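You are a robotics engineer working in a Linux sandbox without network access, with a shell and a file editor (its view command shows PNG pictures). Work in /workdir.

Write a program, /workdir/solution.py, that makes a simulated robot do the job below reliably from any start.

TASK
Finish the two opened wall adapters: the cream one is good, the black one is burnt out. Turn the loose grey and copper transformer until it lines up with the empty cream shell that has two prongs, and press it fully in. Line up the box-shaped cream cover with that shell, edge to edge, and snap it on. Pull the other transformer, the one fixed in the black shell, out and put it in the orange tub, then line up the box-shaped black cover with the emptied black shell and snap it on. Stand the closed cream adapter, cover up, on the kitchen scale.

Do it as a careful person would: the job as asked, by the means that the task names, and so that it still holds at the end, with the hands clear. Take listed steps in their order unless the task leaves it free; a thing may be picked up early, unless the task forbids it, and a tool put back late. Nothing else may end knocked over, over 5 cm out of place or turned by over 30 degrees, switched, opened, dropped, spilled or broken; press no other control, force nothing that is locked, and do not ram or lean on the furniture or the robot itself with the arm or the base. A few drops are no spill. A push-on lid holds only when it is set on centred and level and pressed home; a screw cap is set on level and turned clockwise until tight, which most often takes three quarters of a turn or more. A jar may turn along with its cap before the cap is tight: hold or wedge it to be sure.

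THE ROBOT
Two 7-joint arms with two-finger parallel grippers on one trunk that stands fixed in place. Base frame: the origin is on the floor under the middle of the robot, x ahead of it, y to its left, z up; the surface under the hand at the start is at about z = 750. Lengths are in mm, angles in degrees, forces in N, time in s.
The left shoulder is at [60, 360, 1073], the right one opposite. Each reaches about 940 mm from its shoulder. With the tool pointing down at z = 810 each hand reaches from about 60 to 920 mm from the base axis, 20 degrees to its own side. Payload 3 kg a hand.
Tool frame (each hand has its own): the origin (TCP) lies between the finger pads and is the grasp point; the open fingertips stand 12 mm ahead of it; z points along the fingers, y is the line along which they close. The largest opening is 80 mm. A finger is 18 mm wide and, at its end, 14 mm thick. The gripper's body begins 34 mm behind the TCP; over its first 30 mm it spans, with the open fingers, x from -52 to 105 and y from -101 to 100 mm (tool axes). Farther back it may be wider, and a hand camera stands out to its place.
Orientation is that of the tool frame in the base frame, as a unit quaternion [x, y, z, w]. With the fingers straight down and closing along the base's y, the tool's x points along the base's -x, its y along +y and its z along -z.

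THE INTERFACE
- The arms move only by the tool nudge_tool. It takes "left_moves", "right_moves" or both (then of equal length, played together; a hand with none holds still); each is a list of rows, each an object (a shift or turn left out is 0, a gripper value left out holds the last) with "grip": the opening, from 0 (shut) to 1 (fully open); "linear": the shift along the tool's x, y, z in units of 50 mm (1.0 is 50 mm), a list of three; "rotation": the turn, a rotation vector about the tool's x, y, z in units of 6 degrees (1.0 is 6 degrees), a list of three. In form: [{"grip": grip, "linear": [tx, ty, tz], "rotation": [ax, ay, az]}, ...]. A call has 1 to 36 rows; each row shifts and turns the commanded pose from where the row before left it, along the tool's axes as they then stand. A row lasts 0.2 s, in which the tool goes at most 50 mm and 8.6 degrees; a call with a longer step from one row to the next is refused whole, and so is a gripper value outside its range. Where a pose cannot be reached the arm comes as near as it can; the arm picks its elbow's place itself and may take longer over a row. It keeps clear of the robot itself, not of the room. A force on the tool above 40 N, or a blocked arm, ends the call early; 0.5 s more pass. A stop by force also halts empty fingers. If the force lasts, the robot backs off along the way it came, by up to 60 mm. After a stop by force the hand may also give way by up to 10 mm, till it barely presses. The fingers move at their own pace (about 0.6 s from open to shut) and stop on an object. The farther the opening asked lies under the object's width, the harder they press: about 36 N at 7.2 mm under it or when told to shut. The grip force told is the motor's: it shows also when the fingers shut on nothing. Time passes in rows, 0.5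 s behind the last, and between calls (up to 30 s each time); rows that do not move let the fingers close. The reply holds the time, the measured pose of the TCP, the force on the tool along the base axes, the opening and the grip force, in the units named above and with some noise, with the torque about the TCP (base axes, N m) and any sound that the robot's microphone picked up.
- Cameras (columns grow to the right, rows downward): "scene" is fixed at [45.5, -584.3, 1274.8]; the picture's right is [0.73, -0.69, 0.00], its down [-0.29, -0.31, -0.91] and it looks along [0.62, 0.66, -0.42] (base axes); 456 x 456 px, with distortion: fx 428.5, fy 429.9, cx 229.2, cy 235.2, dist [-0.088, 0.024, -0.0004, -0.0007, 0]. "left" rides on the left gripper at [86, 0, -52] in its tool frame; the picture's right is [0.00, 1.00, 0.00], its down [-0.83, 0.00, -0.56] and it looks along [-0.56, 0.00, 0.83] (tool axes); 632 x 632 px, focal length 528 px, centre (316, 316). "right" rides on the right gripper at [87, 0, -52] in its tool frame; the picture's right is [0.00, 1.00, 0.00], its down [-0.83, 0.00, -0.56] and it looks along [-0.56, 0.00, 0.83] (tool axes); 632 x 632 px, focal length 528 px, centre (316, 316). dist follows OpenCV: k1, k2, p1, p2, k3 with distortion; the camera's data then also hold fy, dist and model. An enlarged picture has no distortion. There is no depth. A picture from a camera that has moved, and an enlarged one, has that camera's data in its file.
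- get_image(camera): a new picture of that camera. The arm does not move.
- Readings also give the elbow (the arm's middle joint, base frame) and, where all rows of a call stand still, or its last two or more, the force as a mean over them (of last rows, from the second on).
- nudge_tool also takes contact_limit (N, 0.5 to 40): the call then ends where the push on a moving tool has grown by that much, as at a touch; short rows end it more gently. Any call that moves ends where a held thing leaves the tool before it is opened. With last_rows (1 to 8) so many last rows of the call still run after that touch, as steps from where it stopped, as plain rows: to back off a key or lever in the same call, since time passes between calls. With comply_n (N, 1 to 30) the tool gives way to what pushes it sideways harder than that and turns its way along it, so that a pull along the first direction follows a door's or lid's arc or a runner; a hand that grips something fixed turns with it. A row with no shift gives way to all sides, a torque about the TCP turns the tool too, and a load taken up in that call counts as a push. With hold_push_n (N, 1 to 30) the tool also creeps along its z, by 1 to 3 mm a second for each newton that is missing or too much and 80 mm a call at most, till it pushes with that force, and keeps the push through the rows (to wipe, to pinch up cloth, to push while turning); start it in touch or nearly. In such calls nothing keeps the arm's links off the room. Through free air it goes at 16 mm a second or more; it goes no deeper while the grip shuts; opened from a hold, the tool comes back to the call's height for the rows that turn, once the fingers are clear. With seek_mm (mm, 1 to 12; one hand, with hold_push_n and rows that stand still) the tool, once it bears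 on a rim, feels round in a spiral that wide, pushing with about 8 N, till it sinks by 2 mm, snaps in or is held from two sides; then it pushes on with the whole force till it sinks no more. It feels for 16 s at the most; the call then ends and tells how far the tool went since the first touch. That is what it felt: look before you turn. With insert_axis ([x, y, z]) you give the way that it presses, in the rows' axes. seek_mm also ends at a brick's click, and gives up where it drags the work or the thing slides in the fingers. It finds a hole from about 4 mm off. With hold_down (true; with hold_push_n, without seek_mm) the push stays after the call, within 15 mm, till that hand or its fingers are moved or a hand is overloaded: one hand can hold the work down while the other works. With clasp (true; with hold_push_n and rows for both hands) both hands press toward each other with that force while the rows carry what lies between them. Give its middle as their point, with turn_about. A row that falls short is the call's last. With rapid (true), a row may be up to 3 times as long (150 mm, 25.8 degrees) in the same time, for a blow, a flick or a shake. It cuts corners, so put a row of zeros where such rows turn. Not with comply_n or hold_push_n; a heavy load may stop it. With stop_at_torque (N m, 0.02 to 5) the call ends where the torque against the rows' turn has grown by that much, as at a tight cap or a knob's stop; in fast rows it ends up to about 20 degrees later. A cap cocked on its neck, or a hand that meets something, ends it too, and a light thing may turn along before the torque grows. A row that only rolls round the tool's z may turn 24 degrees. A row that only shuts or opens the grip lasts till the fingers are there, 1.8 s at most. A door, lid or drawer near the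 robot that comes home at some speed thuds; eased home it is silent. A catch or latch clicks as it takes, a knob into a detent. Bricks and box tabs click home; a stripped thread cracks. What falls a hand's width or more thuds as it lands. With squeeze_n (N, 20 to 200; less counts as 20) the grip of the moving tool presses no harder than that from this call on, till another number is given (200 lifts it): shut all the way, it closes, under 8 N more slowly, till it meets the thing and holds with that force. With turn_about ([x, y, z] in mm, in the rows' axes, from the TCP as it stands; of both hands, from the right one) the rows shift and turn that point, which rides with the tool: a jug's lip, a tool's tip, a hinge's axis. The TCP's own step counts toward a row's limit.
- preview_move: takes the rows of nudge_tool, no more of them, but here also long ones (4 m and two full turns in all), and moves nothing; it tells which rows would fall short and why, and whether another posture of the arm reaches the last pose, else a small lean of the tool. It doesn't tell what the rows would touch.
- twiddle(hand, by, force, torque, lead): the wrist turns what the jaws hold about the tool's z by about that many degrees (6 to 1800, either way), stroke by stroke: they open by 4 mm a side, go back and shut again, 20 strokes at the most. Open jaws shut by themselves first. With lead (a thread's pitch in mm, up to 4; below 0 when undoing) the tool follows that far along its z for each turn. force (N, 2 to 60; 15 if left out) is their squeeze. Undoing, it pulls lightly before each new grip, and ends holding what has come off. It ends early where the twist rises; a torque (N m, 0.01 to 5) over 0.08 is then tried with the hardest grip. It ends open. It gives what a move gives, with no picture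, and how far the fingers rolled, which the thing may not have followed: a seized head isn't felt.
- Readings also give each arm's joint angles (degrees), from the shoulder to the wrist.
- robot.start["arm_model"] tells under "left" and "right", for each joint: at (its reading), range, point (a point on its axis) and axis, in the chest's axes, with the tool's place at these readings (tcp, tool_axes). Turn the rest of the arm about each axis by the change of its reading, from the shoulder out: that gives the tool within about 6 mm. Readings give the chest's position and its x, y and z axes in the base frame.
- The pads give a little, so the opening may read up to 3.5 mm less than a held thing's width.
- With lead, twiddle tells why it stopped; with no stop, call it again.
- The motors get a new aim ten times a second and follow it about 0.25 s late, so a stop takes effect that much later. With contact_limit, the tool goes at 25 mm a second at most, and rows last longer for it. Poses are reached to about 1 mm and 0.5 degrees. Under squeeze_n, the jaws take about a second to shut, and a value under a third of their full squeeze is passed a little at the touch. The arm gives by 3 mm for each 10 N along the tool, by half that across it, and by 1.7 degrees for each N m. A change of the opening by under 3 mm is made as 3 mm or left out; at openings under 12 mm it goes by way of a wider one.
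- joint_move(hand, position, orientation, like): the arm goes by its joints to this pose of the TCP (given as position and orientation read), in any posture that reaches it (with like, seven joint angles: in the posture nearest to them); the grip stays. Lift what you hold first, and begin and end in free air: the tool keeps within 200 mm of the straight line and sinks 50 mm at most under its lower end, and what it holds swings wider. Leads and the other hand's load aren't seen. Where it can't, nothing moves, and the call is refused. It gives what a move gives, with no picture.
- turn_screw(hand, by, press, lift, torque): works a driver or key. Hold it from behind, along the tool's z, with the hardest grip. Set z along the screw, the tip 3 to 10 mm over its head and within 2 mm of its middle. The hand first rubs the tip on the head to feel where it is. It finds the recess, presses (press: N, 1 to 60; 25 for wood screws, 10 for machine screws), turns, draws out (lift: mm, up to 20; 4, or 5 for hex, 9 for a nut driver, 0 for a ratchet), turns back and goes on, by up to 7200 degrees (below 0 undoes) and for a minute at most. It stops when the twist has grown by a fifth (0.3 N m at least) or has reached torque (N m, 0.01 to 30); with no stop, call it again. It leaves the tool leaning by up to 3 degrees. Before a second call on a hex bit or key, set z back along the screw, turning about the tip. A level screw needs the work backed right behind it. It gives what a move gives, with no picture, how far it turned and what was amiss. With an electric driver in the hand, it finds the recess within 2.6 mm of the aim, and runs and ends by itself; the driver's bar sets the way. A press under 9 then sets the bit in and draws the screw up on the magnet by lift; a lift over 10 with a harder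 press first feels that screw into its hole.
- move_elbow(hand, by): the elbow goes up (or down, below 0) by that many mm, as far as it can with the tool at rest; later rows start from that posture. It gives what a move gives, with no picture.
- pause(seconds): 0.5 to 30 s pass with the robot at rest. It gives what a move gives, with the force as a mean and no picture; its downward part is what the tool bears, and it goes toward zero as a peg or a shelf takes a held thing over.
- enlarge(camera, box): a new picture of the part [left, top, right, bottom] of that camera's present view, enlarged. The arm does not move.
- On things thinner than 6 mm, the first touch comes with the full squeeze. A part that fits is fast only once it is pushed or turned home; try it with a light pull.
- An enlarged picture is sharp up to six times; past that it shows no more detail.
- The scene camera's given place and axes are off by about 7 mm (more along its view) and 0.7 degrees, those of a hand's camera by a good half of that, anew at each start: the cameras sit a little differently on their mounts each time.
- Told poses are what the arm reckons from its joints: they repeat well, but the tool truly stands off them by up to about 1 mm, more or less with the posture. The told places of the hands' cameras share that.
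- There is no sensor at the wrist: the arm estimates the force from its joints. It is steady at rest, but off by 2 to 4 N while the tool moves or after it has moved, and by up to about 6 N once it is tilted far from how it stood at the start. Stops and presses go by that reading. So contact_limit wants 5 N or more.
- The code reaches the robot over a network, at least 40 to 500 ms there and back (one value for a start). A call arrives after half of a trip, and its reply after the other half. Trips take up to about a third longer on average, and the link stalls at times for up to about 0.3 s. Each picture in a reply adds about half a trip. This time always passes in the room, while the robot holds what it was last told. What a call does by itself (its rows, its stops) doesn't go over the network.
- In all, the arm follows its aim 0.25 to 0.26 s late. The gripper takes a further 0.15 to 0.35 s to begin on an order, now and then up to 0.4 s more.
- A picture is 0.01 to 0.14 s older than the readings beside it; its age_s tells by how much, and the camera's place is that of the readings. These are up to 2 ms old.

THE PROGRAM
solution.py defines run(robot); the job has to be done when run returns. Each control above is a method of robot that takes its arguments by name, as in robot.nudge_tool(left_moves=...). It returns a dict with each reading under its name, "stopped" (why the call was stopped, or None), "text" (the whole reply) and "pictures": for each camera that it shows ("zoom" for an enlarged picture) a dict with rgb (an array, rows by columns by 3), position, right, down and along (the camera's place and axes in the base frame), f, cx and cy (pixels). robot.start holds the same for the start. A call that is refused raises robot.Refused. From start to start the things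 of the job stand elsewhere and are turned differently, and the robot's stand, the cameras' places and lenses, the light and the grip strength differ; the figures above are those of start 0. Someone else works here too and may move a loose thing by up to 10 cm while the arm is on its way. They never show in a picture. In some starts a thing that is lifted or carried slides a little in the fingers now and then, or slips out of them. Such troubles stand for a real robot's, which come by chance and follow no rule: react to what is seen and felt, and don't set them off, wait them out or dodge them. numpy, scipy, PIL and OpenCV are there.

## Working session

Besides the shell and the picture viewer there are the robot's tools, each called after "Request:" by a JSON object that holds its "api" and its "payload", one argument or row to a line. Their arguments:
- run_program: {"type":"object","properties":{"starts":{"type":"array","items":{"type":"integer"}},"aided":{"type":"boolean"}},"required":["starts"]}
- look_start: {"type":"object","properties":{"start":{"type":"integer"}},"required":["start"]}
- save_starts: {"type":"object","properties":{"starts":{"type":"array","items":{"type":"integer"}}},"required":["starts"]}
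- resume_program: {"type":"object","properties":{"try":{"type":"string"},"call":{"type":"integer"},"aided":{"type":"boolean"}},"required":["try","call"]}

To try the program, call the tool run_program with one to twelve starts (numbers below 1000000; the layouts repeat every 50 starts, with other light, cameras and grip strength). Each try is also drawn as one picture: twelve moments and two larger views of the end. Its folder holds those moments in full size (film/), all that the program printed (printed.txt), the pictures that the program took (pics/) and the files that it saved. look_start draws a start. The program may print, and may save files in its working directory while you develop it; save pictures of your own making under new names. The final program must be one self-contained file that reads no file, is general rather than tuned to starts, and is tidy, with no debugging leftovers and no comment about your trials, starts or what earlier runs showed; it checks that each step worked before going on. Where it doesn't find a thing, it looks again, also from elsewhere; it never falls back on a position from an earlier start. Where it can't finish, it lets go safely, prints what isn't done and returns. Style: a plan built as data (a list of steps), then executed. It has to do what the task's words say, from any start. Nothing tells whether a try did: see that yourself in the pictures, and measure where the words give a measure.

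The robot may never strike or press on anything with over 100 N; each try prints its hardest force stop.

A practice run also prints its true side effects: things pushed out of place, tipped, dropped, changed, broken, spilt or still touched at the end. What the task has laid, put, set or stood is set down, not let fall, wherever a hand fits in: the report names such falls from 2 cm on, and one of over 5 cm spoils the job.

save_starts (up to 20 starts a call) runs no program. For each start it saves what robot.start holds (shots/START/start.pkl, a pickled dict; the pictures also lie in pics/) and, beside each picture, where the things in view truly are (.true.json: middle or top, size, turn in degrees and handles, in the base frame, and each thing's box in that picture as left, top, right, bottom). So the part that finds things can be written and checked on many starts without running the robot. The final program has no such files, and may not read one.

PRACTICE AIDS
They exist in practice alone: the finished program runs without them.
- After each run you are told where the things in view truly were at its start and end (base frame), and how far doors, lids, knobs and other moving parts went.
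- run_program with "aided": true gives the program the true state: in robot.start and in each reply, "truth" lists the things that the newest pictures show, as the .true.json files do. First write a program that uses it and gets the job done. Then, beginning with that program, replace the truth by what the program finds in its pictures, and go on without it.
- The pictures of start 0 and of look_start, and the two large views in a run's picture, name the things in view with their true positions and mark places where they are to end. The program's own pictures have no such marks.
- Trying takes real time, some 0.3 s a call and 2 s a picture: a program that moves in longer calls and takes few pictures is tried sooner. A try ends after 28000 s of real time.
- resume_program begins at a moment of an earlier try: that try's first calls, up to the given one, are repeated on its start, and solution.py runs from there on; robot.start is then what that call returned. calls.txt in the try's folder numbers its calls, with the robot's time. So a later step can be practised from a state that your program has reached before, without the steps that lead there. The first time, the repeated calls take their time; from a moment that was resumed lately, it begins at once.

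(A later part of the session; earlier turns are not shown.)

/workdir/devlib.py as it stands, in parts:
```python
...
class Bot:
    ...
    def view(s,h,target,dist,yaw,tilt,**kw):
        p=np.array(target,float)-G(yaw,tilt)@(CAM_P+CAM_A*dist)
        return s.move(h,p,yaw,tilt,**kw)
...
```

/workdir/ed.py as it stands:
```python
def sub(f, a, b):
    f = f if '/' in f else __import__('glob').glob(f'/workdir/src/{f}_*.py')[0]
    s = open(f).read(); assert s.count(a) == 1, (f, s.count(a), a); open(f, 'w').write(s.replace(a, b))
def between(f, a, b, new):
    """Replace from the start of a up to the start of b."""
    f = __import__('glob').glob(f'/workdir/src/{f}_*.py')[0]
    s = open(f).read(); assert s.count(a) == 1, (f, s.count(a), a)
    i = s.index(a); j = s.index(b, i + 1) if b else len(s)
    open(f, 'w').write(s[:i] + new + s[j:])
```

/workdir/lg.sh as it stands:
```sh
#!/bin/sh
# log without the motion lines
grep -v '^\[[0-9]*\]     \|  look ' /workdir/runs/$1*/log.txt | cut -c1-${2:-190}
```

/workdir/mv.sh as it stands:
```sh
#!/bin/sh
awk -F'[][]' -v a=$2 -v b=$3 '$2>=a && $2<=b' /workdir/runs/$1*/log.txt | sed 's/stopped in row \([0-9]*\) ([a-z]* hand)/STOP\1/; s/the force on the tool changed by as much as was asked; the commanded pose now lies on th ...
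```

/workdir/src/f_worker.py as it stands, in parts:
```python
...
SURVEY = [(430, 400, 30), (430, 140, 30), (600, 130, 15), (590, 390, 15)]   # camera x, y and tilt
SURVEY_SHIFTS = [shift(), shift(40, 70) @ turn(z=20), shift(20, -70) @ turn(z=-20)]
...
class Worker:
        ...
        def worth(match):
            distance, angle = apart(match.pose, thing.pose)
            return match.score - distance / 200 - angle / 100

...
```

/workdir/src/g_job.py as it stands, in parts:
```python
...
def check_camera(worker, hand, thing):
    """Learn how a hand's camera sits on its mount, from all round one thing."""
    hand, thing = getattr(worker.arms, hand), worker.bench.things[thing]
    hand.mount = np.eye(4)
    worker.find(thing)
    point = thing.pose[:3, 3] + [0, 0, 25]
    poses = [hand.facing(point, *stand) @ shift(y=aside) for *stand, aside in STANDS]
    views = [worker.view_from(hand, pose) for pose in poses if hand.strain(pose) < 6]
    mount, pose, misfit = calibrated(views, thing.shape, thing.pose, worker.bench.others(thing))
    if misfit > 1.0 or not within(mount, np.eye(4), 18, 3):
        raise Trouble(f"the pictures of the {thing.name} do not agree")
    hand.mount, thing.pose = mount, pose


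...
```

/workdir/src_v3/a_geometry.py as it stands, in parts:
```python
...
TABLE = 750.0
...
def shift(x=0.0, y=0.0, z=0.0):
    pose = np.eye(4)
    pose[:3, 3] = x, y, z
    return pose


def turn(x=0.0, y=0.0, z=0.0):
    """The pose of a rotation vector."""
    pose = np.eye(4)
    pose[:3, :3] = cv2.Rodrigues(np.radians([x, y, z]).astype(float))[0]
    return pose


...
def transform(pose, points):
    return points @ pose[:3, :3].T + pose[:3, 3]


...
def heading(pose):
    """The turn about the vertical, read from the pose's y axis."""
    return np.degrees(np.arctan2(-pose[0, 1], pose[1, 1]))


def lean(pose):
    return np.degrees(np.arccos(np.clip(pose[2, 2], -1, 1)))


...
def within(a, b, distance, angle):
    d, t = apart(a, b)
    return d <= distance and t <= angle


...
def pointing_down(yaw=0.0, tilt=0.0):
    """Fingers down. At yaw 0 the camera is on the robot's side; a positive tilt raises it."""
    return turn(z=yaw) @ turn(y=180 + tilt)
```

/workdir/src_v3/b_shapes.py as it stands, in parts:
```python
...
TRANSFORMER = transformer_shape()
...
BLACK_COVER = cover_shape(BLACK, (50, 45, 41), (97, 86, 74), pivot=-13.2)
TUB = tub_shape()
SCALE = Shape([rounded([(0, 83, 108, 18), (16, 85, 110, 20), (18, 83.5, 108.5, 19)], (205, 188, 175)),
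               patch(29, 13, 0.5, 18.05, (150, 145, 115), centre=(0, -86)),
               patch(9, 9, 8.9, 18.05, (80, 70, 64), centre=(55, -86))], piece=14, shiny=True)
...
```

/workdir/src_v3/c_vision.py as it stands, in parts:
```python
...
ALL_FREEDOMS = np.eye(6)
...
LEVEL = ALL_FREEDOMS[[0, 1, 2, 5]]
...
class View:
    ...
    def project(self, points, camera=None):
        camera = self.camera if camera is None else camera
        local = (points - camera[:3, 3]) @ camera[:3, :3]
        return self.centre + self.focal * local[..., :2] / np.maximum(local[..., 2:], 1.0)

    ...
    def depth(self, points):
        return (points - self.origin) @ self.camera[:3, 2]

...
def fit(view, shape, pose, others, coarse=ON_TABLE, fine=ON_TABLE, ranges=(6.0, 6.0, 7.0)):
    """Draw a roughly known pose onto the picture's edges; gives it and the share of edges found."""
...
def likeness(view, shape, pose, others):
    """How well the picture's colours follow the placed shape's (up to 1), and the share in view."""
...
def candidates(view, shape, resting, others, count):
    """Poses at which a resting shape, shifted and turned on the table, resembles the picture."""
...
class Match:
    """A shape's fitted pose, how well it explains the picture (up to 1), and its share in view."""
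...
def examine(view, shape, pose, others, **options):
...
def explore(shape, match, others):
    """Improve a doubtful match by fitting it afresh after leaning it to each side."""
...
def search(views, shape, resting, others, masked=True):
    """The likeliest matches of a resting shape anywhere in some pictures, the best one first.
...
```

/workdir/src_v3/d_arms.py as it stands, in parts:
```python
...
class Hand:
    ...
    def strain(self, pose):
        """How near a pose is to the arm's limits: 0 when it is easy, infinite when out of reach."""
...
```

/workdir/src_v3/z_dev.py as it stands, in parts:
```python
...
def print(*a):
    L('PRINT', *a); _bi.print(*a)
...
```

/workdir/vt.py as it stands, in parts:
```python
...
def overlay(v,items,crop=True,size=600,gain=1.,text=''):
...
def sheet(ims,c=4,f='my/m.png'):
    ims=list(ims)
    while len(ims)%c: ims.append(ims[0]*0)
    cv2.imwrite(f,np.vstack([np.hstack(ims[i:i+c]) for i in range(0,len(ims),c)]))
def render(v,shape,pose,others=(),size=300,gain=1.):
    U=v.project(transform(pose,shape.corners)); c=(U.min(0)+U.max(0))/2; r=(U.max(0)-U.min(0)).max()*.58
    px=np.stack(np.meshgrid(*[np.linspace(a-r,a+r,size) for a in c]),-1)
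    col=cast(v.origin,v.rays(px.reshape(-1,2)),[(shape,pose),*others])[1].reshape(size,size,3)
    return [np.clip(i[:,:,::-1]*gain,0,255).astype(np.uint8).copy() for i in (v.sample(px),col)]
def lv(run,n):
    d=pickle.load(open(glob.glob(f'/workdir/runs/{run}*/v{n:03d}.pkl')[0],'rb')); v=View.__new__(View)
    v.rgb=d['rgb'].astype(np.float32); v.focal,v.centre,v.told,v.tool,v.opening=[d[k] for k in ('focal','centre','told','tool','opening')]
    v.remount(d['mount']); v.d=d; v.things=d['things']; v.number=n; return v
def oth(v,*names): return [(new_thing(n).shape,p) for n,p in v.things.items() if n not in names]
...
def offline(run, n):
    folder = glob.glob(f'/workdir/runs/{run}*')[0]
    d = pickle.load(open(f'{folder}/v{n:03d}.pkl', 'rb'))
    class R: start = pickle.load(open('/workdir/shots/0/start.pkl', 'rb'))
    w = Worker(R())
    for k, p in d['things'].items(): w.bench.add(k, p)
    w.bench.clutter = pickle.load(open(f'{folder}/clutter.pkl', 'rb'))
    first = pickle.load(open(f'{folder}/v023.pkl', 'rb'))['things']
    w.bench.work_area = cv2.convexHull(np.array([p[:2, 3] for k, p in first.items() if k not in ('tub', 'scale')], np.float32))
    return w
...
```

```bash
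cd /workdir && grep -h CAL runs/03[23]*/log.txt | cut -c1-110 | sed 's/  */ /g' | awk '{printf "%s\n", $0}' | sed 's/(.*)//' | paste - - | head -30; cat > t23.py <<'E'
from vt import *
run='033_start29'
views=[lv(run,n) for n in range(10,16)]
pose=views[0].things['black cover']; others=oth(views[0],'black cover')
ims=[]
for v in views:
    p,s=fit(v,BLACK_COVER,pose,others,ranges=(10.,10.,7.)); p2,s2=fit(v,BLACK_COVER,p,others,fine=ALL_FREEDOMS,ranges=(2.,2.,1.))
    print(p[:3,3].round(1),round(heading(p),1),round(s,2),p2[:3,3].round(1),round(lean(p2),1),round(s2,2),likeness(v,BLACK_COVER,p2,others))
    ims.append(overlay(v,[(BLACK_COVER,p2,others)],True,400,1.8))
sheet(ims,3)
E
python t23.py
```

```text
[32] CAL 6 [-2.3 -0.6 4.8] [ 0.13 0.25 -0.19]  misfit 0.32	[47] CAL 6 [-2.3 -0.7 3.4] [ 0.17 -0.65 -0.2 ]  misfit 0.36
[32] CAL 6 [ 4. 1.7 -0.3] [0.14 0.05 0.33]  misfit 0.28	[47] CAL 6 [ 0.1 -0.5 -0.8] [-0.21 -0.05 -0.59]  misfit 0.25
[32] CAL 6 [ 0.7 -0.7 -1. ] [-0.81 0.23 0.14]  misfit 0.37	[47] CAL 6 [ 1.2 2.7 -0.7] [0.4 0.24 0.5 ]  misfit 0.31
[32] CAL 6 [-0.1 -5.2 1.9] [-0.3 -0.34 -0.22]  misfit 0.28	[47] CAL 6 [-1.6 2.8 -2.6] [0.21 0.17 0.08]  misfit 0.32
[32] CAL 6 [4. 2.2 1. ] [-0.19 -0.21 -0.24]  misfit 0.26	[47] CAL 6 [ 1.4 -2.8 -6.7] [-0.08 -0.39 0.12]  misfit 0.27
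[32] CAL 6 [-1. 2.5 0. ] [-0.1 -0.22 0.12]  misfit 0.24	[47] CAL 6 [ 3.2 2.9 -3.8] [ 0.04 -0.12 0.18]  misfit 0.24
[32] CAL 6 [ 3. 0. -2.1] [0.15 0.21 0.18]  misfit 0.27	[47] CAL 6 [ 1. -4.4 6.6] [ 0.2 -0.44 0.27]  misfit 0.31
[32] CAL 6 [ 2.6 -3.1 5.4] [ 0.24 -0.01 -0.46]  misfit 0.29	[47] CAL 6 [ 0.4 -0.7 3.7] [-0.08 0.5 0.29]  misfit 0.36
[32] CAL 6 [ 1.1 1. -4.9] [-0.02 0.48 -0.01]  misfit 0.26	[47] CAL 6 [-1.3 2.4 2. ] [-0. 0.05 -0.17]  misfit 0.32
[32] CAL 6 [-0.8 -4.3 -1.9] [-0.33 -0. -0.2 ]  misfit 0.32	[47] CAL 6 [-2.8 1.2 -4.5] [ 0.14 0.12 -0.03]  misfit 0.28
[32] CAL 6 [-0. -0.9 4.3] [-0.14 -0.14 0.02]  misfit 0.39	[47] CAL 6 [-0.8 2.3 -5.6] [-0.1 -0.2 -0.34]  misfit 0.24
[32] CAL 6 [-3.7 -1.9 1.9] [ 0.35 0.37 -0.07]  misfit 0.28	[47] CAL 6 [-1.2 2.3 -4.8] [-0.4 0.36 0.06]  misfit 0.23
[32] CAL 6 [-2.1 -2.9 -6.8] [0.08 0.38 0.2 ]  misfit 0.36	[47] CAL 6 [-4. -4.2 -6.9] [-0.24 -0.21 0.06]  misfit 0.32
[32] CAL 6 [0.5 2.8 0.1] [-0.57 0.51 0.05]  misfit 0.46	[47] CAL 6 [-0.5 0.4 3.3] [ 0.17 0.51 -0.04]  misfit 0.39
[32] CAL 6 [ 2.1 -2.1 -5. ] [ 0.39 -0.19 0.15]  misfit 0.33	[47] CAL 6 [ 3.2 2.1 -3.3] [-0.07 -0.05 -0.4 ]  misfit 0.29
[32] CAL 6 [-1.3 -1. 1.3] [ 0.2 -0.38 0.2 ]  misfit 0.30	[47] CAL 6 [ 0.7 1.1 -0.3] [-0.17 -0.22 -0.15]  misfit 0.31
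[32] CAL 6 [ 2.5 -0.7 1.2] [-0.29 0.1 0.36]  misfit 0.26	[47] CAL 6 [-0.6 0.7 -1.9] [-0.37 0.06 0.32]  misfit 0.31
[32] CAL 6 [ 0.7 1.3 -4.7] [ 0.05 0.28 -0.39]  misfit 0.30	[47] CAL 6 [ 2.7 2.5 -3.3] [ 0.3 -0.53 0. ]  misfit 0.35
[32] CAL 6 [ -1.7 -15.3 6.4] [-2.79 -0.92 0.02]  misfit 0.54	[47] CAL 6 [-1.1 2.9 -5.1] [ 0.32 -0.19 -0.19]  misfit 0.30
[32] CAL 6 [-1.7 0.5 4.5] [-0.32 0.1 0.18]  misfit 0.29	[47] CAL 6 [ 1.8 -1.3 5. ] [-0.07 0.04 0.31]  misfit 0.40
[79] CAL 6 [-0.7 -0.3 10.6] [-0.01 0.19 -0.16]  misfit 0.27	[94] CAL 6 [-2. 2.1 -6.9] [ 0.18 -0.05 -0.22]  misfit 0.24
[32] CAL 6 [-1. -4.2 -1.7] [-0.3 0.01 -0.19]  misfit 0.40	[47] CAL 6 [-2.6 1.2 -4.4] [ 0.15 0.08 -0.19]  misfit 0.28
[32] CAL 6 [-1. -3.4 -6.8] [-0.35 -0.14 -0.04]  misfit 0.24	[47] CAL 6 [-0.6 0.3 2.9] [ 0.19 -0.03 -0.07]  misfit 0.39
[32] CAL 6 [-0.6 -2.4 1.8] [ 0.09 0.21 -0.24]  misfit 0.31	[47] CAL 6 [0.6 3.5 1.8] [-0.24 0.33 0.29]  misfit 0.34
[551.7 279.4 750. ] -89.9 0.36 [552.1 278.9 750.5] 1.0 0.38 (np.float32(0.5140881), np.float64(0.999))
[553.  282.5 750. ] -89.9 0.71 [552.4 281.  755.2] 0.5 0.93 (np.float32(0.80610085), np.float64(0.9936666666666668))
[553.3 277.7 750. ] -90.5 0.71 [553.1 279.  753.6] 0.7 0.87 (np.float32(0.6911797), np.float64(0.9926666666666669))
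[559.6 271.2 750. ] -90.3 0.46 [557.6 275.4 755.3] 0.5 0.88 (np.float32(0.7939733), np.float64(1.0026666666666666))
[555.5 279.6 750. ] -89.3 0.34 [556.5 281.6 754.2] 0.9 0.53 (np.float32(0.20935668), np.float64(0.9993333333333332))
[546.5 269.8 750. ] -90.2 0.52 [545.4 269.6 750.8] 3.1 0.67 (np.float32(0.57260734), np.float64(0.9926666666666667))
```

View /workdir/my/m.png

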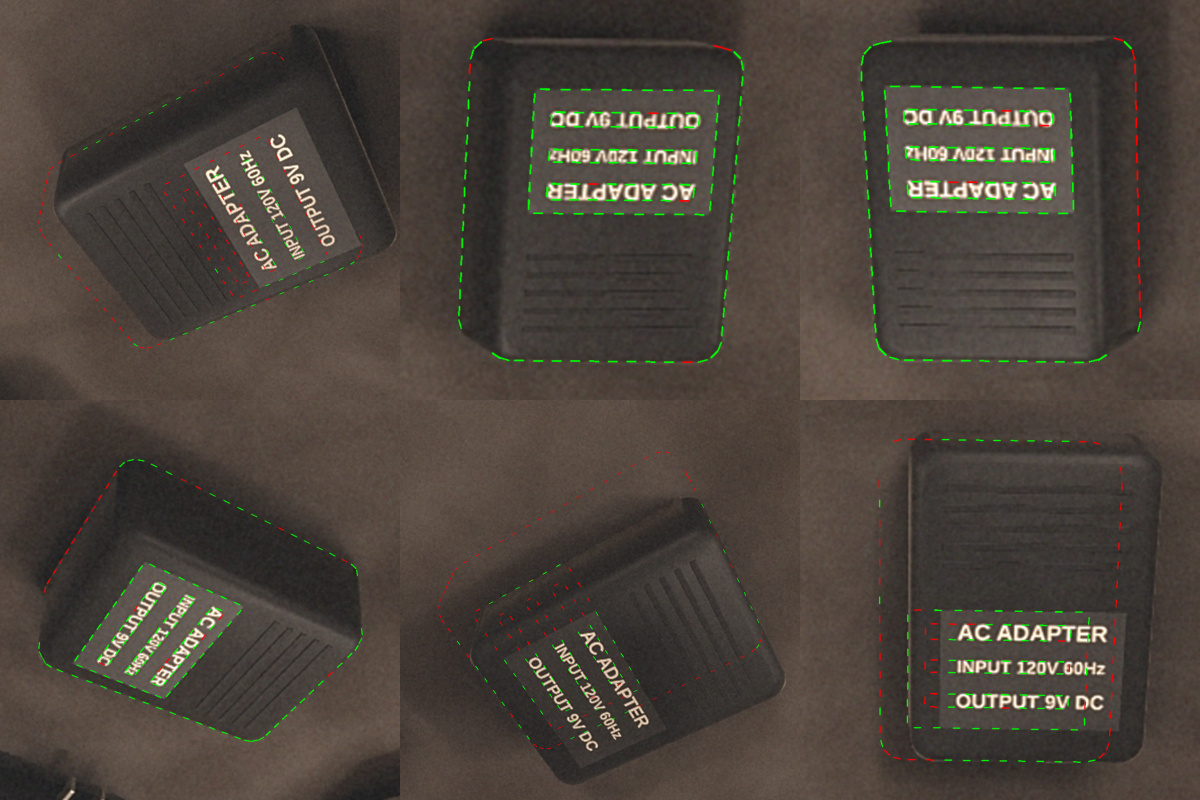

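```bash
cd /workdir && sed -i "s|run=folder.split('/')\[-1\]+'/'|run=folder.split('/')[-1]|" t24.py && sed -i "s|glob.glob(f'/workdir/runs/{run}\*/v{n:03d}.pkl')\[0\]|f'/workdir/runs/{run}/v{n:03d}.pkl'|; s|glob.glob(f'/workdir/runs/{run}\*')\[0\]|f'/workdir/runs/{run}'|" vt.py && sed -i 's|\$1\*/|$1/|' lg.sh mv.sh && timeout 570 python t24.py
```

```text
2
032_start11   black [0.82 0.83 0.83 0.86 0.77 0.85] d=0.1 rot=0.34 err=1.5 mis=0.31 2s
032_start11   cream [0.95 0.95 0.97 0.93 0.96 0.95] d=0.0 rot=0.70 err=0.6 mis=0.36 2s
032_start12   black [0.82 0.83 0.79 0.86 0.78 0.84] d=0.0 rot=0.36 err=1.5 mis=0.28 2s
032_start12   cream [0.95 0.95 0.97 0.93 0.94 0.95] d=0.1 rot=0.62 err=0.9 mis=0.25 2s
032_start13   black [0.82 0.84 0.77 0.79 0.69 0.79] d=0.7 rot=1.00 err=1.0 mis=0.33 3s
032_start13   cream [0.94 0.95 0.97 0.9  0.93 0.97] d=0.0 rot=0.68 err=1.1 mis=0.31 2s
032_start15   black [0.83 0.86 0.81 0.88 0.79 0.86] d=0.0 rot=0.50 err=2.0 mis=0.28 2s
032_start15   cream [0.94 0.95 0.96 0.93 0.94 0.96] d=0.0 rot=0.28 err=0.7 mis=0.32 2s
032_start16   black [0.8  0.84 0.81 0.9  0.78 0.85] d=0.1 rot=0.37 err=0.9 mis=0.26 3s
032_start16   cream [0.96 0.95 0.97 0.91 0.95 0.97] d=0.0 rot=0.41 err=0.5 mis=0.27 3s
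032_start17   black [0.81 0.83 0.82 0.85 0.83 0.86] d=0.0 rot=0.27 err=1.2 mis=0.24 3s
032_start17   cream [0.95 0.95 0.97 0.94 0.94 0.96] d=0.0 rot=0.22 err=1.0 mis=0.24 2s
032_start18   black [0.82 0.84 0.76 0.79 0.75 0.79] d=0.0 rot=0.32 err=1.3 mis=0.27 3s
032_start18   cream [0.97 0.95 0.96 0.91 0.94 0.97] d=0.1 rot=0.55 err=0.8 mis=0.30 4s
032_start20   black [0.83 0.82 0.79 0.79 0.78 0.82] d=0.1 rot=0.51 err=1.8 mis=0.27 3s
032_start20   cream [0.94 0.94 0.96 0.91 0.94 0.96] d=0.0 rot=0.58 err=0.7 mis=0.36 3s
032_start21   black [0.83 0.81 0.74 0.78 0.74 0.79] d=0.0 rot=0.48 err=1.3 mis=0.26 3s
032_start21   cream [0.96 0.95 0.96 0.93 0.95 0.95] d=0.0 rot=0.18 err=0.8 mis=0.32 3s
032_start33   black [0.82 0.81 0.88 0.74 0.68 0.77] d=0.3 rot=0.43 err=1.1 mis=0.29 4s
032_start33   cream [0.94 0.93 0.94 0.9  0.93 0.95] d=0.1 rot=0.19 err=0.4 mis=0.28 3s
032_start39 black cover [0.7  0.69 0.72 0.74 0.75 0.8 ] too few pictures are clear enough to check the camera
032_start39   cream [0.96 0.93 0.96 0.89 0.96 0.95] d=0.1 rot=0.41 err=0.9 mis=0.24 3s
032_start9    black [0.83 0.84 0.8  0.83 0.78 0.84] d=0.0 rot=0.51 err=0.9 mis=0.27 3s
032_start9    cream [0.95 0.95 0.96 0.93 0.94 0.97] d=0.0 rot=0.55 err=0.8 mis=0.24 2s
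033_start22   black [0.79 0.81 0.79 0.84 0.77 0.84] d=0.1 rot=0.43 err=0.7 mis=0.35 3s
033_start22   cream [0.96 0.96 0.97 0.93 0.95 0.96] d=0.1 rot=0.32 err=1.1 mis=0.32 2s
033_start23   black [0.82 0.81 0.79 0.8  0.79 0.83] d=0.0 rot=0.77 err=2.1 mis=0.38 3s
033_start23   cream [0.95 0.96 0.97 0.91 0.94 0.97] d=0.1 rot=0.54 err=0.9 mis=0.40 2s
033_start24   black [0.83 0.85 0.8  0.8  0.72 0.84] d=0.0 rot=0.46 err=0.8 mis=0.33 3s
033_start24   cream [0.95 0.95 0.96 0.92 0.95 0.95] d=0.0 rot=0.41 err=0.9 mis=0.29 3s
033_start25   black [0.83 0.87 0.77 0.82 0.78 0.8 ] d=0.1 rot=0.47 err=1.0 mis=0.30 3s
033_start25   cream [0.96 0.94 0.95 0.92 0.95 0.96] d=0.0 rot=0.32 err=0.7 mis=0.31 3s
033_start27   black [0.85 0.88 0.78 0.82 0.75 0.8 ] d=0.0 rot=0.47 err=0.7 mis=0.26 3s
033_start27   cream [0.94 0.94 0.95 0.9  0.95 0.96] d=0.0 rot=0.49 err=0.6 mis=0.30 2s
033_start28   black [0.84 0.85 0.77 0.82 0.76 0.82] d=0.0 rot=0.48 err=1.1 mis=0.30 2s
033_start28   cream [0.95 0.95 0.96 0.9  0.95 0.96] d=0.1 rot=0.61 err=0.9 mis=0.35 2s
033_start29   black [0.87 0.88 0.77 0.84 0.78 0.83] d=13.2 rot=0.39 err=0.9 mis=0.29 3s
033_start29   cream [0.95 0.94 0.96 0.89 0.95 0.96] d=0.0 rot=0.41 err=0.2 mis=0.31 3s
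033_start30   black [0.83 0.84 0.78 0.8  0.78 0.83] d=0.0 rot=0.38 err=0.9 mis=0.29 2s
033_start30   cream [0.96 0.96 0.95 0.92 0.95 0.95] d=0.0 rot=0.32 err=0.9 mis=0.41 2s
033_start31   black [0.82 0.83 0.78 0.81 0.79 0.84] d=0.1 rot=0.24 err=0.9 mis=0.26 2s
033_start31   cream [0.95 0.96 0.96 0.92 0.91 0.97] d=0.0 rot=0.29 err=0.6 mis=0.24 2s
033_start33   black [0.82 0.8  0.88 0.74 0.69 0.78] d=0.8 rot=0.50 err=0.8 mis=0.34 3s
033_start33   cream [0.93 0.93 0.95 0.91 0.93 0.93] d=0.0 rot=0.25 err=0.6 mis=0.27 2s
033_start34   black [0.81 0.83 0.76 0.82 0.72 0.81] d=0.0 rot=0.38 err=1.7 mis=0.24 2s
033_start34   cream [0.94 0.96 0.94 0.9  0.93 0.97] d=0.0 rot=0.21 err=0.8 mis=0.39 2s
033_start35   black [0.82 0.83 0.79 0.79 0.74 0.84] d=0.0 rot=0.33 err=0.6 mis=0.30 2s
033_start35   cream [0.94 0.95 0.95 0.92 0.95 0.96] d=0.1 rot=0.50 err=0.8 mis=0.34 2s
```

```bash
cd /workdir && python - <<'E'
from ed import *
sub('c','if match.score > 0.72]','if match.score > 0.64]')
sub('g','not within(mount, np.eye(4), 18, 3)','not within(mount, np.eye(4), 20, 2)')
E
./lg.sh 033_start31 260 | head -12; ./mv.sh 033_start31 19 45 130 | grep -v look | grep -B1 -A1 "reach" | cut -c1-150 | head -20; echo; ./lg.sh 033_start35 215 | sed -n '/press the loose/,$p' | head -24; ./lg.sh 033_start24 150 | grep -B3 -A4 "PRINT Tr"
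```

```text
[0] STEP find the things t 0 cpu 0
[18]   IDENT {'scale': '(824.7 98.9 750.0 y89.7 l0.0)', 'open black adapter': '(602.8 69.4 750.0 y-90.1 l0.0)', 'loose transformer': '(536.4 -74.8 750.0 y-124.3 l0.0)', 'cream cover': '(620.7 -314.7 750.0 y-90.4 l0.0)', 'cream shell': '(471.9 -264.7 750.0 y137
[18] PRINT Trouble (find the things): the tub is not to be seen.
[18] STEP find the things t 30.7 cpu 29
[27] PRINT Trouble (find the things): the right hand did not get where it was sent (out of reach).
[27] STEP find the things t 75.4 cpu 29
[46] PRINT Trouble (find the things): the left hand did not get where it was sent (out of reach).
[46] STEP find the things t 112.0 cpu 29
[65]   IDENT {'tub': '(819.9 312.7 750.0 y-88.2 l0.0)', 'scale': '(823.7 98.8 750.0 y89.7 l0.0)', 'open black adapter': '(602.7 69.5 750.0 y-90.2 l0.0)', 'loose transformer': '(536.4 -74.7 750.0 y-124.3 l0.0)', 'cream cover': '(617.6 -319.9 750.0 y-90.3 l0.0)'
[65]   IDENT {'black cover': '(597.2 222.3 750.0 y-90.2 l0.0)'} 8.2s
[65] STEP check the left camera t 146.8 cpu 60
[67]   REC v025 black cover True (600.1 219.5 750.0 y-90.5 l0.0) moved 4.0 0.2 ERR(0.5 0.1 0.0 y-0.5) tilt0 0.71/1.0 0.62/1.0 0.2s
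[22]     r 7  (516.4 -51.4 1112.7 y20.2 l29.9) F [-0.2, -0.7, -0.3] w 80.0 j7 15.0 
[24]     r 5  (666.0 -39.9 1123.9 y19.7 l18.0) F [0.2, -1.3, -0.3] w 80.0 j7 10.6 ['right hand out of reach, approached as far as 
[25]     r 2  (666.4 -39.8 1124.4 y19.7 l17.9) F [-0.6, -1.6, 0.6] w 80.0 j7 10.5 ['right hand out of reach, approached as far as 
[26]     r 1  (667.8 -40.0 1124.1 y19.7 l17.6) F [-0.3, -1.9, 0.0] w 80.0 j7 10.4 ['right hand out of reach, approached as far as 
[27]     r 1  (668.4 -40.1 1123.6 y19.7 l17.5) F [1.3, -1.1, -0.6] w 80.0 j7 10.2 ['right hand out of reach, approached as far as 
[27] PRINT Trouble (find the things): the right hand did not get where it was sent (out of reach).
[27] STEP find the things t 75.4 cpu 29
[28]     r 5  (668.2 -40.6 1124.9 y19.7 l17.3) F [0.4, -1.1, -0.3] w 80.0 j7 10.3 ['right hand out of reach, approached as far as 
[29]     r 0  (399.9 -480.4 1050.5 y0.1 l0.3) F [0.2, 0.1, -0.6] w 80.0 j7 -11.9 
--
[41]     l 7  (494.2 53.3 1112.1 y-20.0 l30.2) F [0.9, 1.6, 2.2] w 80.0 j7 15.8 
[43]     l 5  (674.6 36.2 1126.0 y-19.9 l15.3) F [2.4, 0.5, 0.0] w 80.0 j7 10.5 ['left hand out of reach, approached as far as the
[44]     l 1  (675.3 35.9 1125.3 y-20.0 l15.3) F [3.0, 0.3, 0.5] w 80.0 j7 10.0 ['left hand out of reach, approached as far as the
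[45]     l 1  (674.9 36.0 1126.0 y-20.0 l15.3) F [2.4, 0.2, 0.9] w 80.0 j7 10.0 ['left hand out of reach, approached as far as the

[47] STEP press the loose transformer into the cream shell t 113.1 cpu 37
[50]   REC v023 loose transformer True (559.1 -49.1 750.0 y-105.4 l0.0) moved 50.8 6.6 ERR(-0.4 -0.5 0.0 y0.6) tilt0 -0.01/0.9 -0.03/0.9 -0.03/0.9 -0.04/0.9 -0.01/0.9 -0.01/0.9 -0.03/0.9 0.27/0.9 0.00/0.9 0.04/0.9 0
[53]   REC v024 loose transformer True (558.9 -49.0 750.0 y-105.8 l0.0) moved 0.2 0.3 ERR(-0.5 -0.7 0.0 y0.2) tilt0 0.90/0.9 0.74/0.9 0.1s
[59] PRINT Trouble (press the loose transformer into the cream shell): the loose transformer slipped out of the fingers.
[59] STEP press the loose transformer into the cream shell t 139.9 cpu 38
[64]   REC v025 cream cover True (619.1 -320.0 750.0 y-90.1 l0.0) moved 0.6 0.1 ERR(0.0 -0.9 0.0 y-0.1) tilt0 0.97/1.0 0.71/1.0 0.0s
[64]   REC v025 cream shell True (502.0 -241.8 750.0 y89.4 l0.0) moved 13.0 4.5 ERR(0.3 0.6 0.0 y0.4) tilt0 0.37/0.9 0.31/0.9 0.13/0.9 0.17/0.9 0.42/0.9 0.26/0.9 0.38/0.9 0.76/0.9 0.21/0.9 0.19/0.9 0.39/0.9 0.76/0.9
[64]   ANY [25, 26] loose transformer False (526.4 -234.5 809.8 y103.6 l0.3) side 0 lean 0 propped False ERR(-15.1 -13.7 50.8 y-35.4) tilt30 0.50/0.5 0.50/0.5 0.48/0.5 0.47/0.6 0.47/0.6 flat ['0.36/1.0'] 12.9s
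[72] PRINT Trouble (press the loose transformer into the cream shell): the right hand did not get where it was sent (out of reach).
[72] STEP press the loose transformer into the cream shell t 174.0 cpu 51
[78]   REC v029 cream cover True (619.6 -320.0 750.0 y-90.2 l0.0) moved 0.4 0.1 ERR(-0.0 -0.4 0.0 y-0.2) tilt0 0.97/1.0 0.70/1.0 0.1s
[78]   REC v029 cream shell True (502.5 -241.7 750.0 y89.4 l0.0) moved 0.4 0.0 ERR(0.4 0.2 0.0 y0.4) tilt0 0.76/0.9 0.65/0.9 0.18/0.9 0.44/0.9 0.21/0.9 0.38/0.9 0.76/0.9 0.42/0.9 0.24/0.9 0.40/0.9 0.14/0.9 0.24/0.9 
[78]   ANY [29, 30] loose transformer False (526.4 -234.5 809.8 y103.6 l0.3) side 0 lean 0 propped False ERR(-15.1 -13.7 50.8 y-35.4) tilt30 0.58/0.7 0.56/0.7 0.54/0.8 0.54/0.7 0.53/0.7 flat ['0.32/0.5'] 22.5s
[95] PRINT Trouble (press the loose transformer into the cream shell): the left hand did not get where it was sent (out of reach).
[95] STEP press the loose transformer into the cream shell t 235.8 cpu 68
[101]   REC v037 cream cover True (619.4 -320.2 750.0 y-90.1 l0.0) moved 0.2 0.1 ERR(0.2 -0.6 0.0 y-0.1) tilt0 0.96/1.0 0.70/1.0 0.1s
[101]   REC v037 cream shell True (502.3 -241.9 750.0 y89.4 l0.0) moved 0.2 0.0 ERR(0.2 0.3 0.0 y0.4) tilt0 0.77/0.9 0.65/0.9 0.21/0.9 0.43/0.9 0.19/0.9 0.37/0.9 0.77/0.9 0.40/0.9 0.25/0.9 0.41/0.9 0.17/0.9 0.28/0.9
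[101]   ANY [37, 38] loose transformer False (526.4 -234.5 809.8 y103.6 l0.3) side 0 lean 0 propped False ERR(-15.1 -13.7 50.8 y-35.4) tilt30 0.60/0.6 0.59/0.6 0.54/0.7 0.53/0.6 0.50/0.5 flat ['0.36/0.6'] 13.6s
[118]   ANY [39, 40, 41, 42, 43, 44, 45, 46] loose transformer True (579.1 63.7 778.6 y156.7 l88.2) side 2 lean 92 propped True TRUE [([608.0, 73.0, 772.0], -90.0, 0), ([607.0, 78.0, 761.0], -90.0, 0)] mid [598.   6
[120]   ANY [47] loose transformer True (581.3 70.6 779.4 y140.7 l87.0) side 2 lean 93 propped True TRUE [([608.0, 73.0, 772.0], -90.0, 0), ([607.0, 78.0, 761.0], -90.0, 0)] mid [600.3  70.5 778.4] 0.93/0.8 0.79/0.8
[120] PRINT Trouble (press the loose transformer into the cream shell): the fingers cannot get round the loose transformer.
[120] STEP press the loose transformer into the cream shell t 323.9 cpu 141
[120] PRINT Trouble (press the loose transformer into the cream shell): the fingers cannot get round the loose transformer.
[120] STEP press the loose transformer into the cream shell t 323.9 cpu 141
[47] STEP map the bench t 98.5 cpu 34
[47] STEP press the loose transformer into the cream shell t 98.5 cpu 37
[50]   REC v023 loose transformer True (690.0 -47.5 750.0 y85.4 l0.0) moved 2.1 0.5 ERR(0.2 -0.8 0.0 y-0.6) tilt0 0.84/0.9 0.77/0.9 0.1s
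[55] PRINT Trouble (press the loose transformer into the cream shell): the fingers did not get hold of the loose transformer.
[55] STEP press the loose transformer into the cream shell t 115.7 cpu 37
[60]   REC v024 open black adapter True (601.5 69.8 750.0 y-89.9 l0.0) moved 1.5 0.0 ERR(0.2 1.0 0.0 y0.1) tilt0 0.82/0.9 0.73/0.9 0.1s
[60]   ANY [24, 25] loose transformer True (626.4 -21.1 750.0 y82.6 l0.0) side 0 lean 0 propped False ERR(0.0 -1.1 0.0 y-0.4) tilt0 0.89/0.9 0.88/0.9 
[62]   ANY [26] loose transformer True (625.8 -21.0 750.0 y82.9 l0.0) side 0 lean 0 propped False ERR(0.0 -0.5 0.0 y-0.1) tilt0 0.89/0.9 0.89/0.9 0.88
```

```bash
cd /workdir && cat > t25.py <<'E'
from vt import *
ims=[]
for run,n,c in [('033_start35',25,(503,-243,770)),('033_start35',26,(503,-243,770)),('033_start35',37,(503,-243,770)),('033_start35',47,(600,70,770))]:
    v=lv(run,n); u=v.project(np.array(c,float)); r=int(75*v.focal/v.depth(np.array(c,float)))
    ims.append(cv2.resize(cv2.getRectSubPix(np.clip(v.rgb[:,:,::-1]*1.3,0,255).astype(np.uint8),(2*r,2*r),tuple(u)),(320,320),interpolation=cv2.INTER_CUBIC))
for n in (5,6,7,8):
    v=lv('033_start31',n); ims.append(overlay(v,[],False,320,1.3))
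    if n==5: print([(x['name'],x.get('centre')) for x in v.d['truth'] if 'tub' in x['name']])
sheet(ims,4)
views=[lv('033_start31',n) for n in range(1,9)]
for m in search(views,TUB,shift(z=TABLE),[])[:5]: print(m.view.number,m.pose[:3,3].round(),round(heading(m.pose)),round(m.score,2),round(m.visible,2),round(m.worth(),2))
for run in ['033_start30','033_start28','033_start29','032_start18','033_start25','033_start27','033_start23']:
    views=[lv(run,n) for n in range(1,9)]
    print(run,[(m.view.number,round(float(m.score),2),round(float(m.worth()),2)) for m in search(views,TUB,shift(z=TABLE),[])[:3]],[(m.view.number,round(float(m.score),2),round(float(m.worth()),2)) for m in search(views,SCALE,shift(z=TABLE),[])[:3]])
E
python t25.py; ./mv.sh 033_start24 49 56 150;  ./mv.sh 033_start35 53 60 150
```

```text
[('copper tub', [830.0, 310.0, 782.0])]
8 [831. 309. 750.] 92 0.62 1.0 0.62
7 [819. 303. 750.] 92 0.6 0.86 0.59
3 [1038. -211.  750.] 8 0.53 0.73 0.47
4 [1051. -284.  750.] -172 0.55 0.62 0.44
3 [1034. -142.  750.] 78 0.42 0.73 0.37
033_start30 [(8, 0.84, 0.84), (7, 0.76, 0.74), (4, 0.75, 0.53)] [(7, 0.79, 0.79), (3, 0.6, 0.54), (6, 0.49, 0.49)]
033_start28 [(8, 0.89, 0.89), (3, 0.59, 0.55), (7, 0.6, 0.51)] [(7, 0.68, 0.68), (6, 0.5, 0.5), (8, 0.4, 0.4)]
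033_start29 [(8, 0.88, 0.88), (7, 0.67, 0.54), (3, 0.45, 0.45)] [(7, 0.65, 0.65), (8, 0.42, 0.42), (4, 0.41, 0.37)]
032_start18 [(8, 0.88, 0.88), (7, 0.67, 0.57), (3, 0.63, 0.51)] [(7, 0.7, 0.7), (8, 0.41, 0.4), (4, 0.41, 0.37)]
033_start25 [(8, 0.84, 0.84), (7, 0.7, 0.59), (3, 0.62, 0.57)] [(7, 0.7, 0.7), (8, 0.45, 0.44), (4, 0.45, 0.42)]
033_start27 [(8, 0.82, 0.82), (7, 0.64, 0.53), (3, 0.49, 0.44)] [(7, 0.74, 0.74), (6, 0.48, 0.48), (4, 0.48, 0.44)]
033_start23 [(8, 0.8, 0.8), (7, 0.71, 0.71), (3, 0.56, 0.48)] [(7, 0.78, 0.78), (3, 0.66, 0.6), (6, 0.47, 0.47)]
[49]     r 1  (687.8 -47.7 854.1 y-4.1 l0.3) F [-0.5, -1.0, -1.6] w 58.1 j7 29.2 
[50]   look right v023
[50]   REC v023 loose transformer True (690.0 -47.5 750.0 y85.4 l0.0) moved 2.1 0.5 ERR(0.2 -0.8 0.0 y-0.6) tilt0 0.84/0.9 0.77/0.9 0.1s
[51]     r 1  (689.8 -47.8 823.7 y-4.6 l0.3) F [1.6, -0.9, -1.6] w 58.1 j7 29.1 
[52]     r 1 8 (690.5 -46.9 789.2 y-4.6 l0.4) F [1.3, 0.3, 0.2] w 58.1 j7 29.5 
[53]     r 1  (690.4 -47.0 789.0 y-4.6 l0.3) F [1.2, 0.2, 0.3] w 0.0 j7 29.5 
[54]     r 1  (690.4 -47.0 789.1 y-4.6 l0.3) F [1.3, 0.4, 0.4] w 58.3 j7 29.5 
[55]     r 4  (690.1 -47.0 853.7 y-4.6 l0.3) F [-0.1, -0.2, -1.8] w 58.3 j7 29.7 
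[55] PRINT Trouble (press the loose transformer into the cream shell): the fingers did not get hold of the loose transformer.
[55] STEP press the loose transformer into the cream shell t 115.7 cpu 37
[56]     r 1  (690.2 -46.9 854.0 y-4.6 l0.4) F [0.2, 0.3, -1.3] w 79.9 j7 29.7 
[53]   look right v024
[53]   REC v024 loose transformer True (558.9 -49.0 750.0 y-105.8 l0.0) moved 0.2 0.3 ERR(-0.5 -0.7 0.0 y0.2) tilt0 0.90/0.9 0.74/0.9 0.1s
[54]     r 1  (559.6 -49.2 823.9 y164.1 l0.2) F [0.9, 0.1, 0.0] w 58.1 j7 -116.5 
[55]     r 1 8 (558.4 -48.8 789.2 y164.1 l0.3) F [-0.5, 1.5, -0.2] w 58.1 j7 -114.6 
[56]     r 1  (558.3 -48.2 790.1 y164.1 l0.2) F [-4.7, 1.3, 5.4] w 43.8 j7 -114.5 
[57]     r 1  (558.3 -48.2 790.0 y164.3 l0.2) F [-4.7, 1.3, 5.4] w 43.8 j7 -114.5 
[58]     r 2  (558.2 -48.5 828.9 y164.1 l0.3) F [1.6, 1.3, -2.4] w 43.8 j7 -116.4 
[59]     r 25  (527.1 -234.5 849.8 y13.6 l0.3) F [0.8, 1.4, 0.3] w 2.1 j7 1.2 ['STOP23: the held thing left the tool; the commanded pose is now the me
[59] PRINT Trouble (press the loose transformer into the cream shell): the loose transformer slipped out of the fingers.
[59] STEP press the loose transformer into the cream shell t 139.9 cpu 38
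[60]     r 1  (527.1 -234.6 849.8 y13.7 l0.2) F [0.6, 1.4, 0.2] w 79.8 j7 1.1 
```

View /workdir/my/m.png

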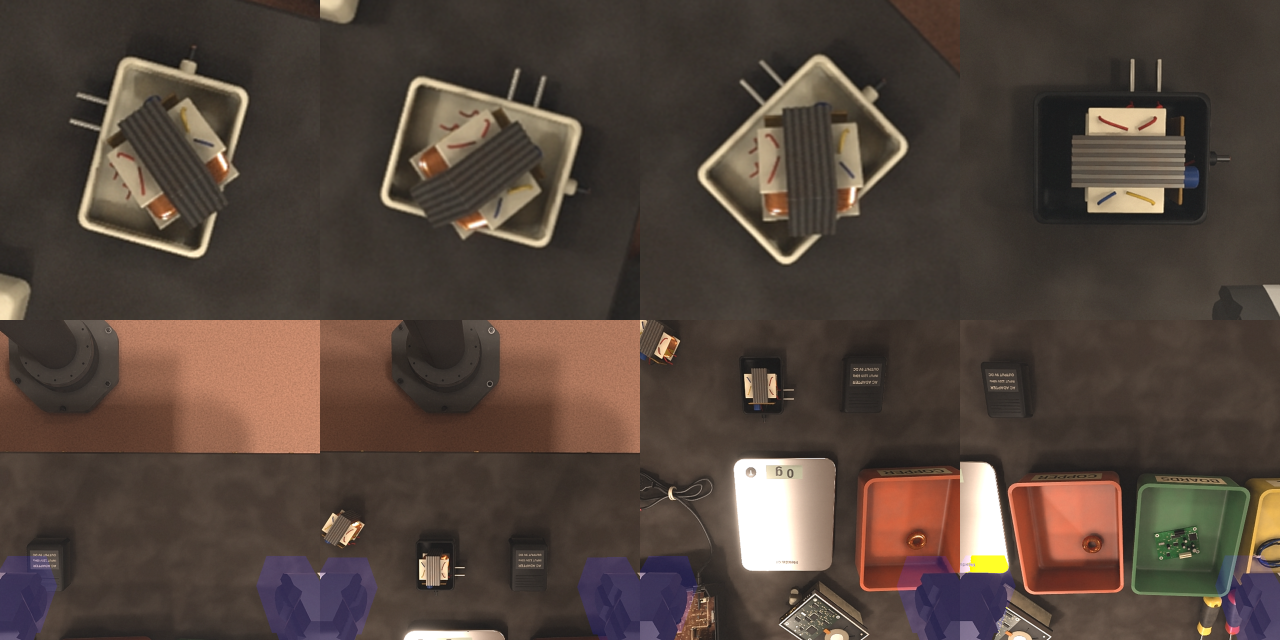

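```bash
cd /workdir && cat > t26.py <<'E'
from vt import *
w=offline('033_start35',25)
for sh in SURVEY_SHIFTS+[shift(-20,60)@turn(z=15),shift(-20,-60)@turn(z=-15),shift(-30,70)@turn(z=-15),shift(-30,-70)@turn(z=15)]:
    print([round(float(h.strain(shift(x,-h.side*y,TABLE+450)@sh@pointing_down(0,t)@shift(*-h.lens[:3,3]))),1) for h in w.arms.hands for x,y,t in SURVEY])
v=lv('033_start31',8); m=search([v],TUB,shift(z=TABLE),[])[0]; ims=[overlay(v,[(TUB,m.pose,[])],True,320,1.3)]
print([ (round(float(a),2),p[:3,3].round(),round(heading(p))) for a,p in candidates(v,TUB,shift(z=TABLE),[],3)])
for k in range(3):
    print(m.score,m.pose[:3,3],likeness(v,TUB,m.pose,[])); m=examine(v,TUB,m.pose,[],fine=LEVEL)
ims.append(overlay(v,[(TUB,m.pose,[])],True,320,1.3))
for n in (25,26,37):
    v=lv('033_start35',n); v.things['cream shell']=lv('033_start35',37).things['cream shell']; others=oth(v,'loose transformer')
    P=shift(503,-243,778)@turn(z=139)
    ms=[examine(v,TRANSFORMER,P@turn(z=yaw)@turn(a*30,b*30)@shift(3,-8,-19),others,fine=ALL_FREEDOMS) for yaw in (0,) for a,b in ((1,0),(-1,0),(0,1),(0,-1))]
    m=explore(TRANSFORMER,max(ms,key=Match.worth),others)
    print(n,[round(float(x.score),2) for x in ms],m.score,m.visible,transform(m.pose,TRANSFORMER.middle).round(),lean(m.pose),likeness(v,TRANSFORMER,m.pose,others))
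    ims+=render(v,TRANSFORMER,m.pose,others,320,1.3)
    for k,rest in enumerate(TRANSFORMER.rests):
        print('   ',k,[(round(float(a),2),transform(p,TRANSFORMER.middle)[:2].round().tolist(),round(heading(p))) for a,p in candidates(v,TRANSFORMER,shift(z=TABLE)@rest,[],3)])
sheet(ims,4)
E
python t26.py
```

```text
[0.0, 0.0, 0.9, 0.0, 0.0, 0.0, 0.9, 0.0]
[0.0, 0.0, inf, 0.6, 0.0, 0.1, 1.0, 0.9]
[0.0, 0.1, 0.5, 0.4, 0.0, 0.0, inf, 0.2]
[0.0, 0.0, 1.3, 0.0, 0.0, 0.1, 0.1, 0.0]
[0.0, 0.1, 0.1, 0.0, 0.0, 0.0, 1.3, 0.0]
[0.0, 0.2, 0.5, 0.0, 0.0, 0.0, 0.1, 0.0]
[0.0, 0.0, 0.1, 0.0, 0.0, 0.2, 0.5, 0.0]
[(0.53, array([836., 309., 750.]), 90), (0.3, array([912., 304., 750.]), 90), (0.3, array([759., 304., 750.]), 90)]
0.6198321792059258 [831.26789617 309.00169012 750.        ] (np.float32(0.712514), np.float64(0.9966666666666667))
0.6116605612582051 [830.99970704 309.10090567 750.43435966] (np.float32(0.71522903), np.float64(0.9966666666666667))
0.5832172214529706 [830.84802349 304.87997032 751.08631855] (np.float32(0.71412265), np.float64(0.9966666666666666))
25 [0.47, 0.7, 0.34, 0.24] 0.7002698927903763 0.936 [ 504. -236.  782.] 31.14515158419615 (np.float32(0.7034304), np.float64(0.936))
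    0 [(0.5, [634.0, -314.0], 100), (0.49, [403.0, -442.0], -70), (0.45, [524.0, -253.0], 80)]
    1 [(0.49, [410.0, -433.0], -80), (0.43, [387.0, -90.0], -10), (0.38, [359.0, -256.0], -70)]
    2 [(0.51, [409.0, -429.0], -170), (0.45, [375.0, -91.0], -80), (0.45, [431.0, -217.0], 130)]
    3 [(0.52, [406.0, -436.0], -170), (0.48, [383.0, -83.0], 70), (0.45, [525.0, -253.0], 160)]
    4 [(0.52, [406.0, -436.0], -170), (0.48, [386.0, -82.0], 130), (0.45, [525.0, -253.0], 160)]
    5 [(0.49, [636.0, -314.0], 100), (0.48, [403.0, -442.0], -70), (0.46, [322.0, -91.0], -140)]
26 [0.4, 0.69, 0.32, 0.18] 0.6893708026433956 0.9343333333333333 [ 504. -236.  782.] 30.90910375856509 (np.float32(0.6916952), np.float64(0.9343333333333333))
    0 [(0.51, [351.0, -75.0], -60), (0.49, [635.0, -314.0], 80), (0.45, [397.0, -443.0], 110)]
    1 [(0.42, [360.0, -83.0], -60), (0.4, [332.0, -238.0], 110), (0.39, [341.0, -263.0], -70)]
    2 [(0.49, [332.0, -242.0], -160), (0.45, [359.0, -84.0], -150), (0.44, [325.0, -223.0], -170)]
    3 [(0.5, [352.0, -75.0], 40), (0.46, [520.0, -254.0], 90), (0.46, [334.0, -260.0], 10)]
    4 [(0.5, [352.0, -75.0], 40), (0.46, [520.0, -254.0], -90), (0.45, [334.0, -260.0], 10)]
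    5 [(0.51, [349.0, -75.0], -60), (0.49, [637.0, -314.0], 100), (0.44, [596.0, -312.0], -90)]
37 [0.49, 0.71, 0.3, 0.17] 0.7142297284052364 0.9373333333333332 [ 504. -236.  781.] 30.969613509067727 (np.float32(0.70763737), np.float64(0.9373333333333332))
    0 [(0.52, [281.0, -231.0], -40), (0.5, [635.0, -315.0], 100), (0.45, [525.0, -253.0], 80)]
    1 [(0.47, [406.0, -98.0], -130), (0.46, [292.0, -233.0], -40), (0.4, [416.0, -380.0], -90)]
    2 [(0.5, [292.0, -234.0], -140), (0.48, [384.0, -105.0], -80), (0.47, [406.0, -97.0], -40)]
    3 [(0.54, [403.0, -92.0], 140), (0.53, [284.0, -227.0], 140), (0.45, [526.0, -253.0], 150)]
    4 [(0.53, [402.0, -91.0], 140), (0.52, [284.0, -227.0], -40), (0.45, [526.0, -253.0], 160)]
    5 [(0.51, [281.0, -231.0], -40), (0.49, [636.0, -315.0], 100), (0.44, [525.0, -253.0], 80)]
```

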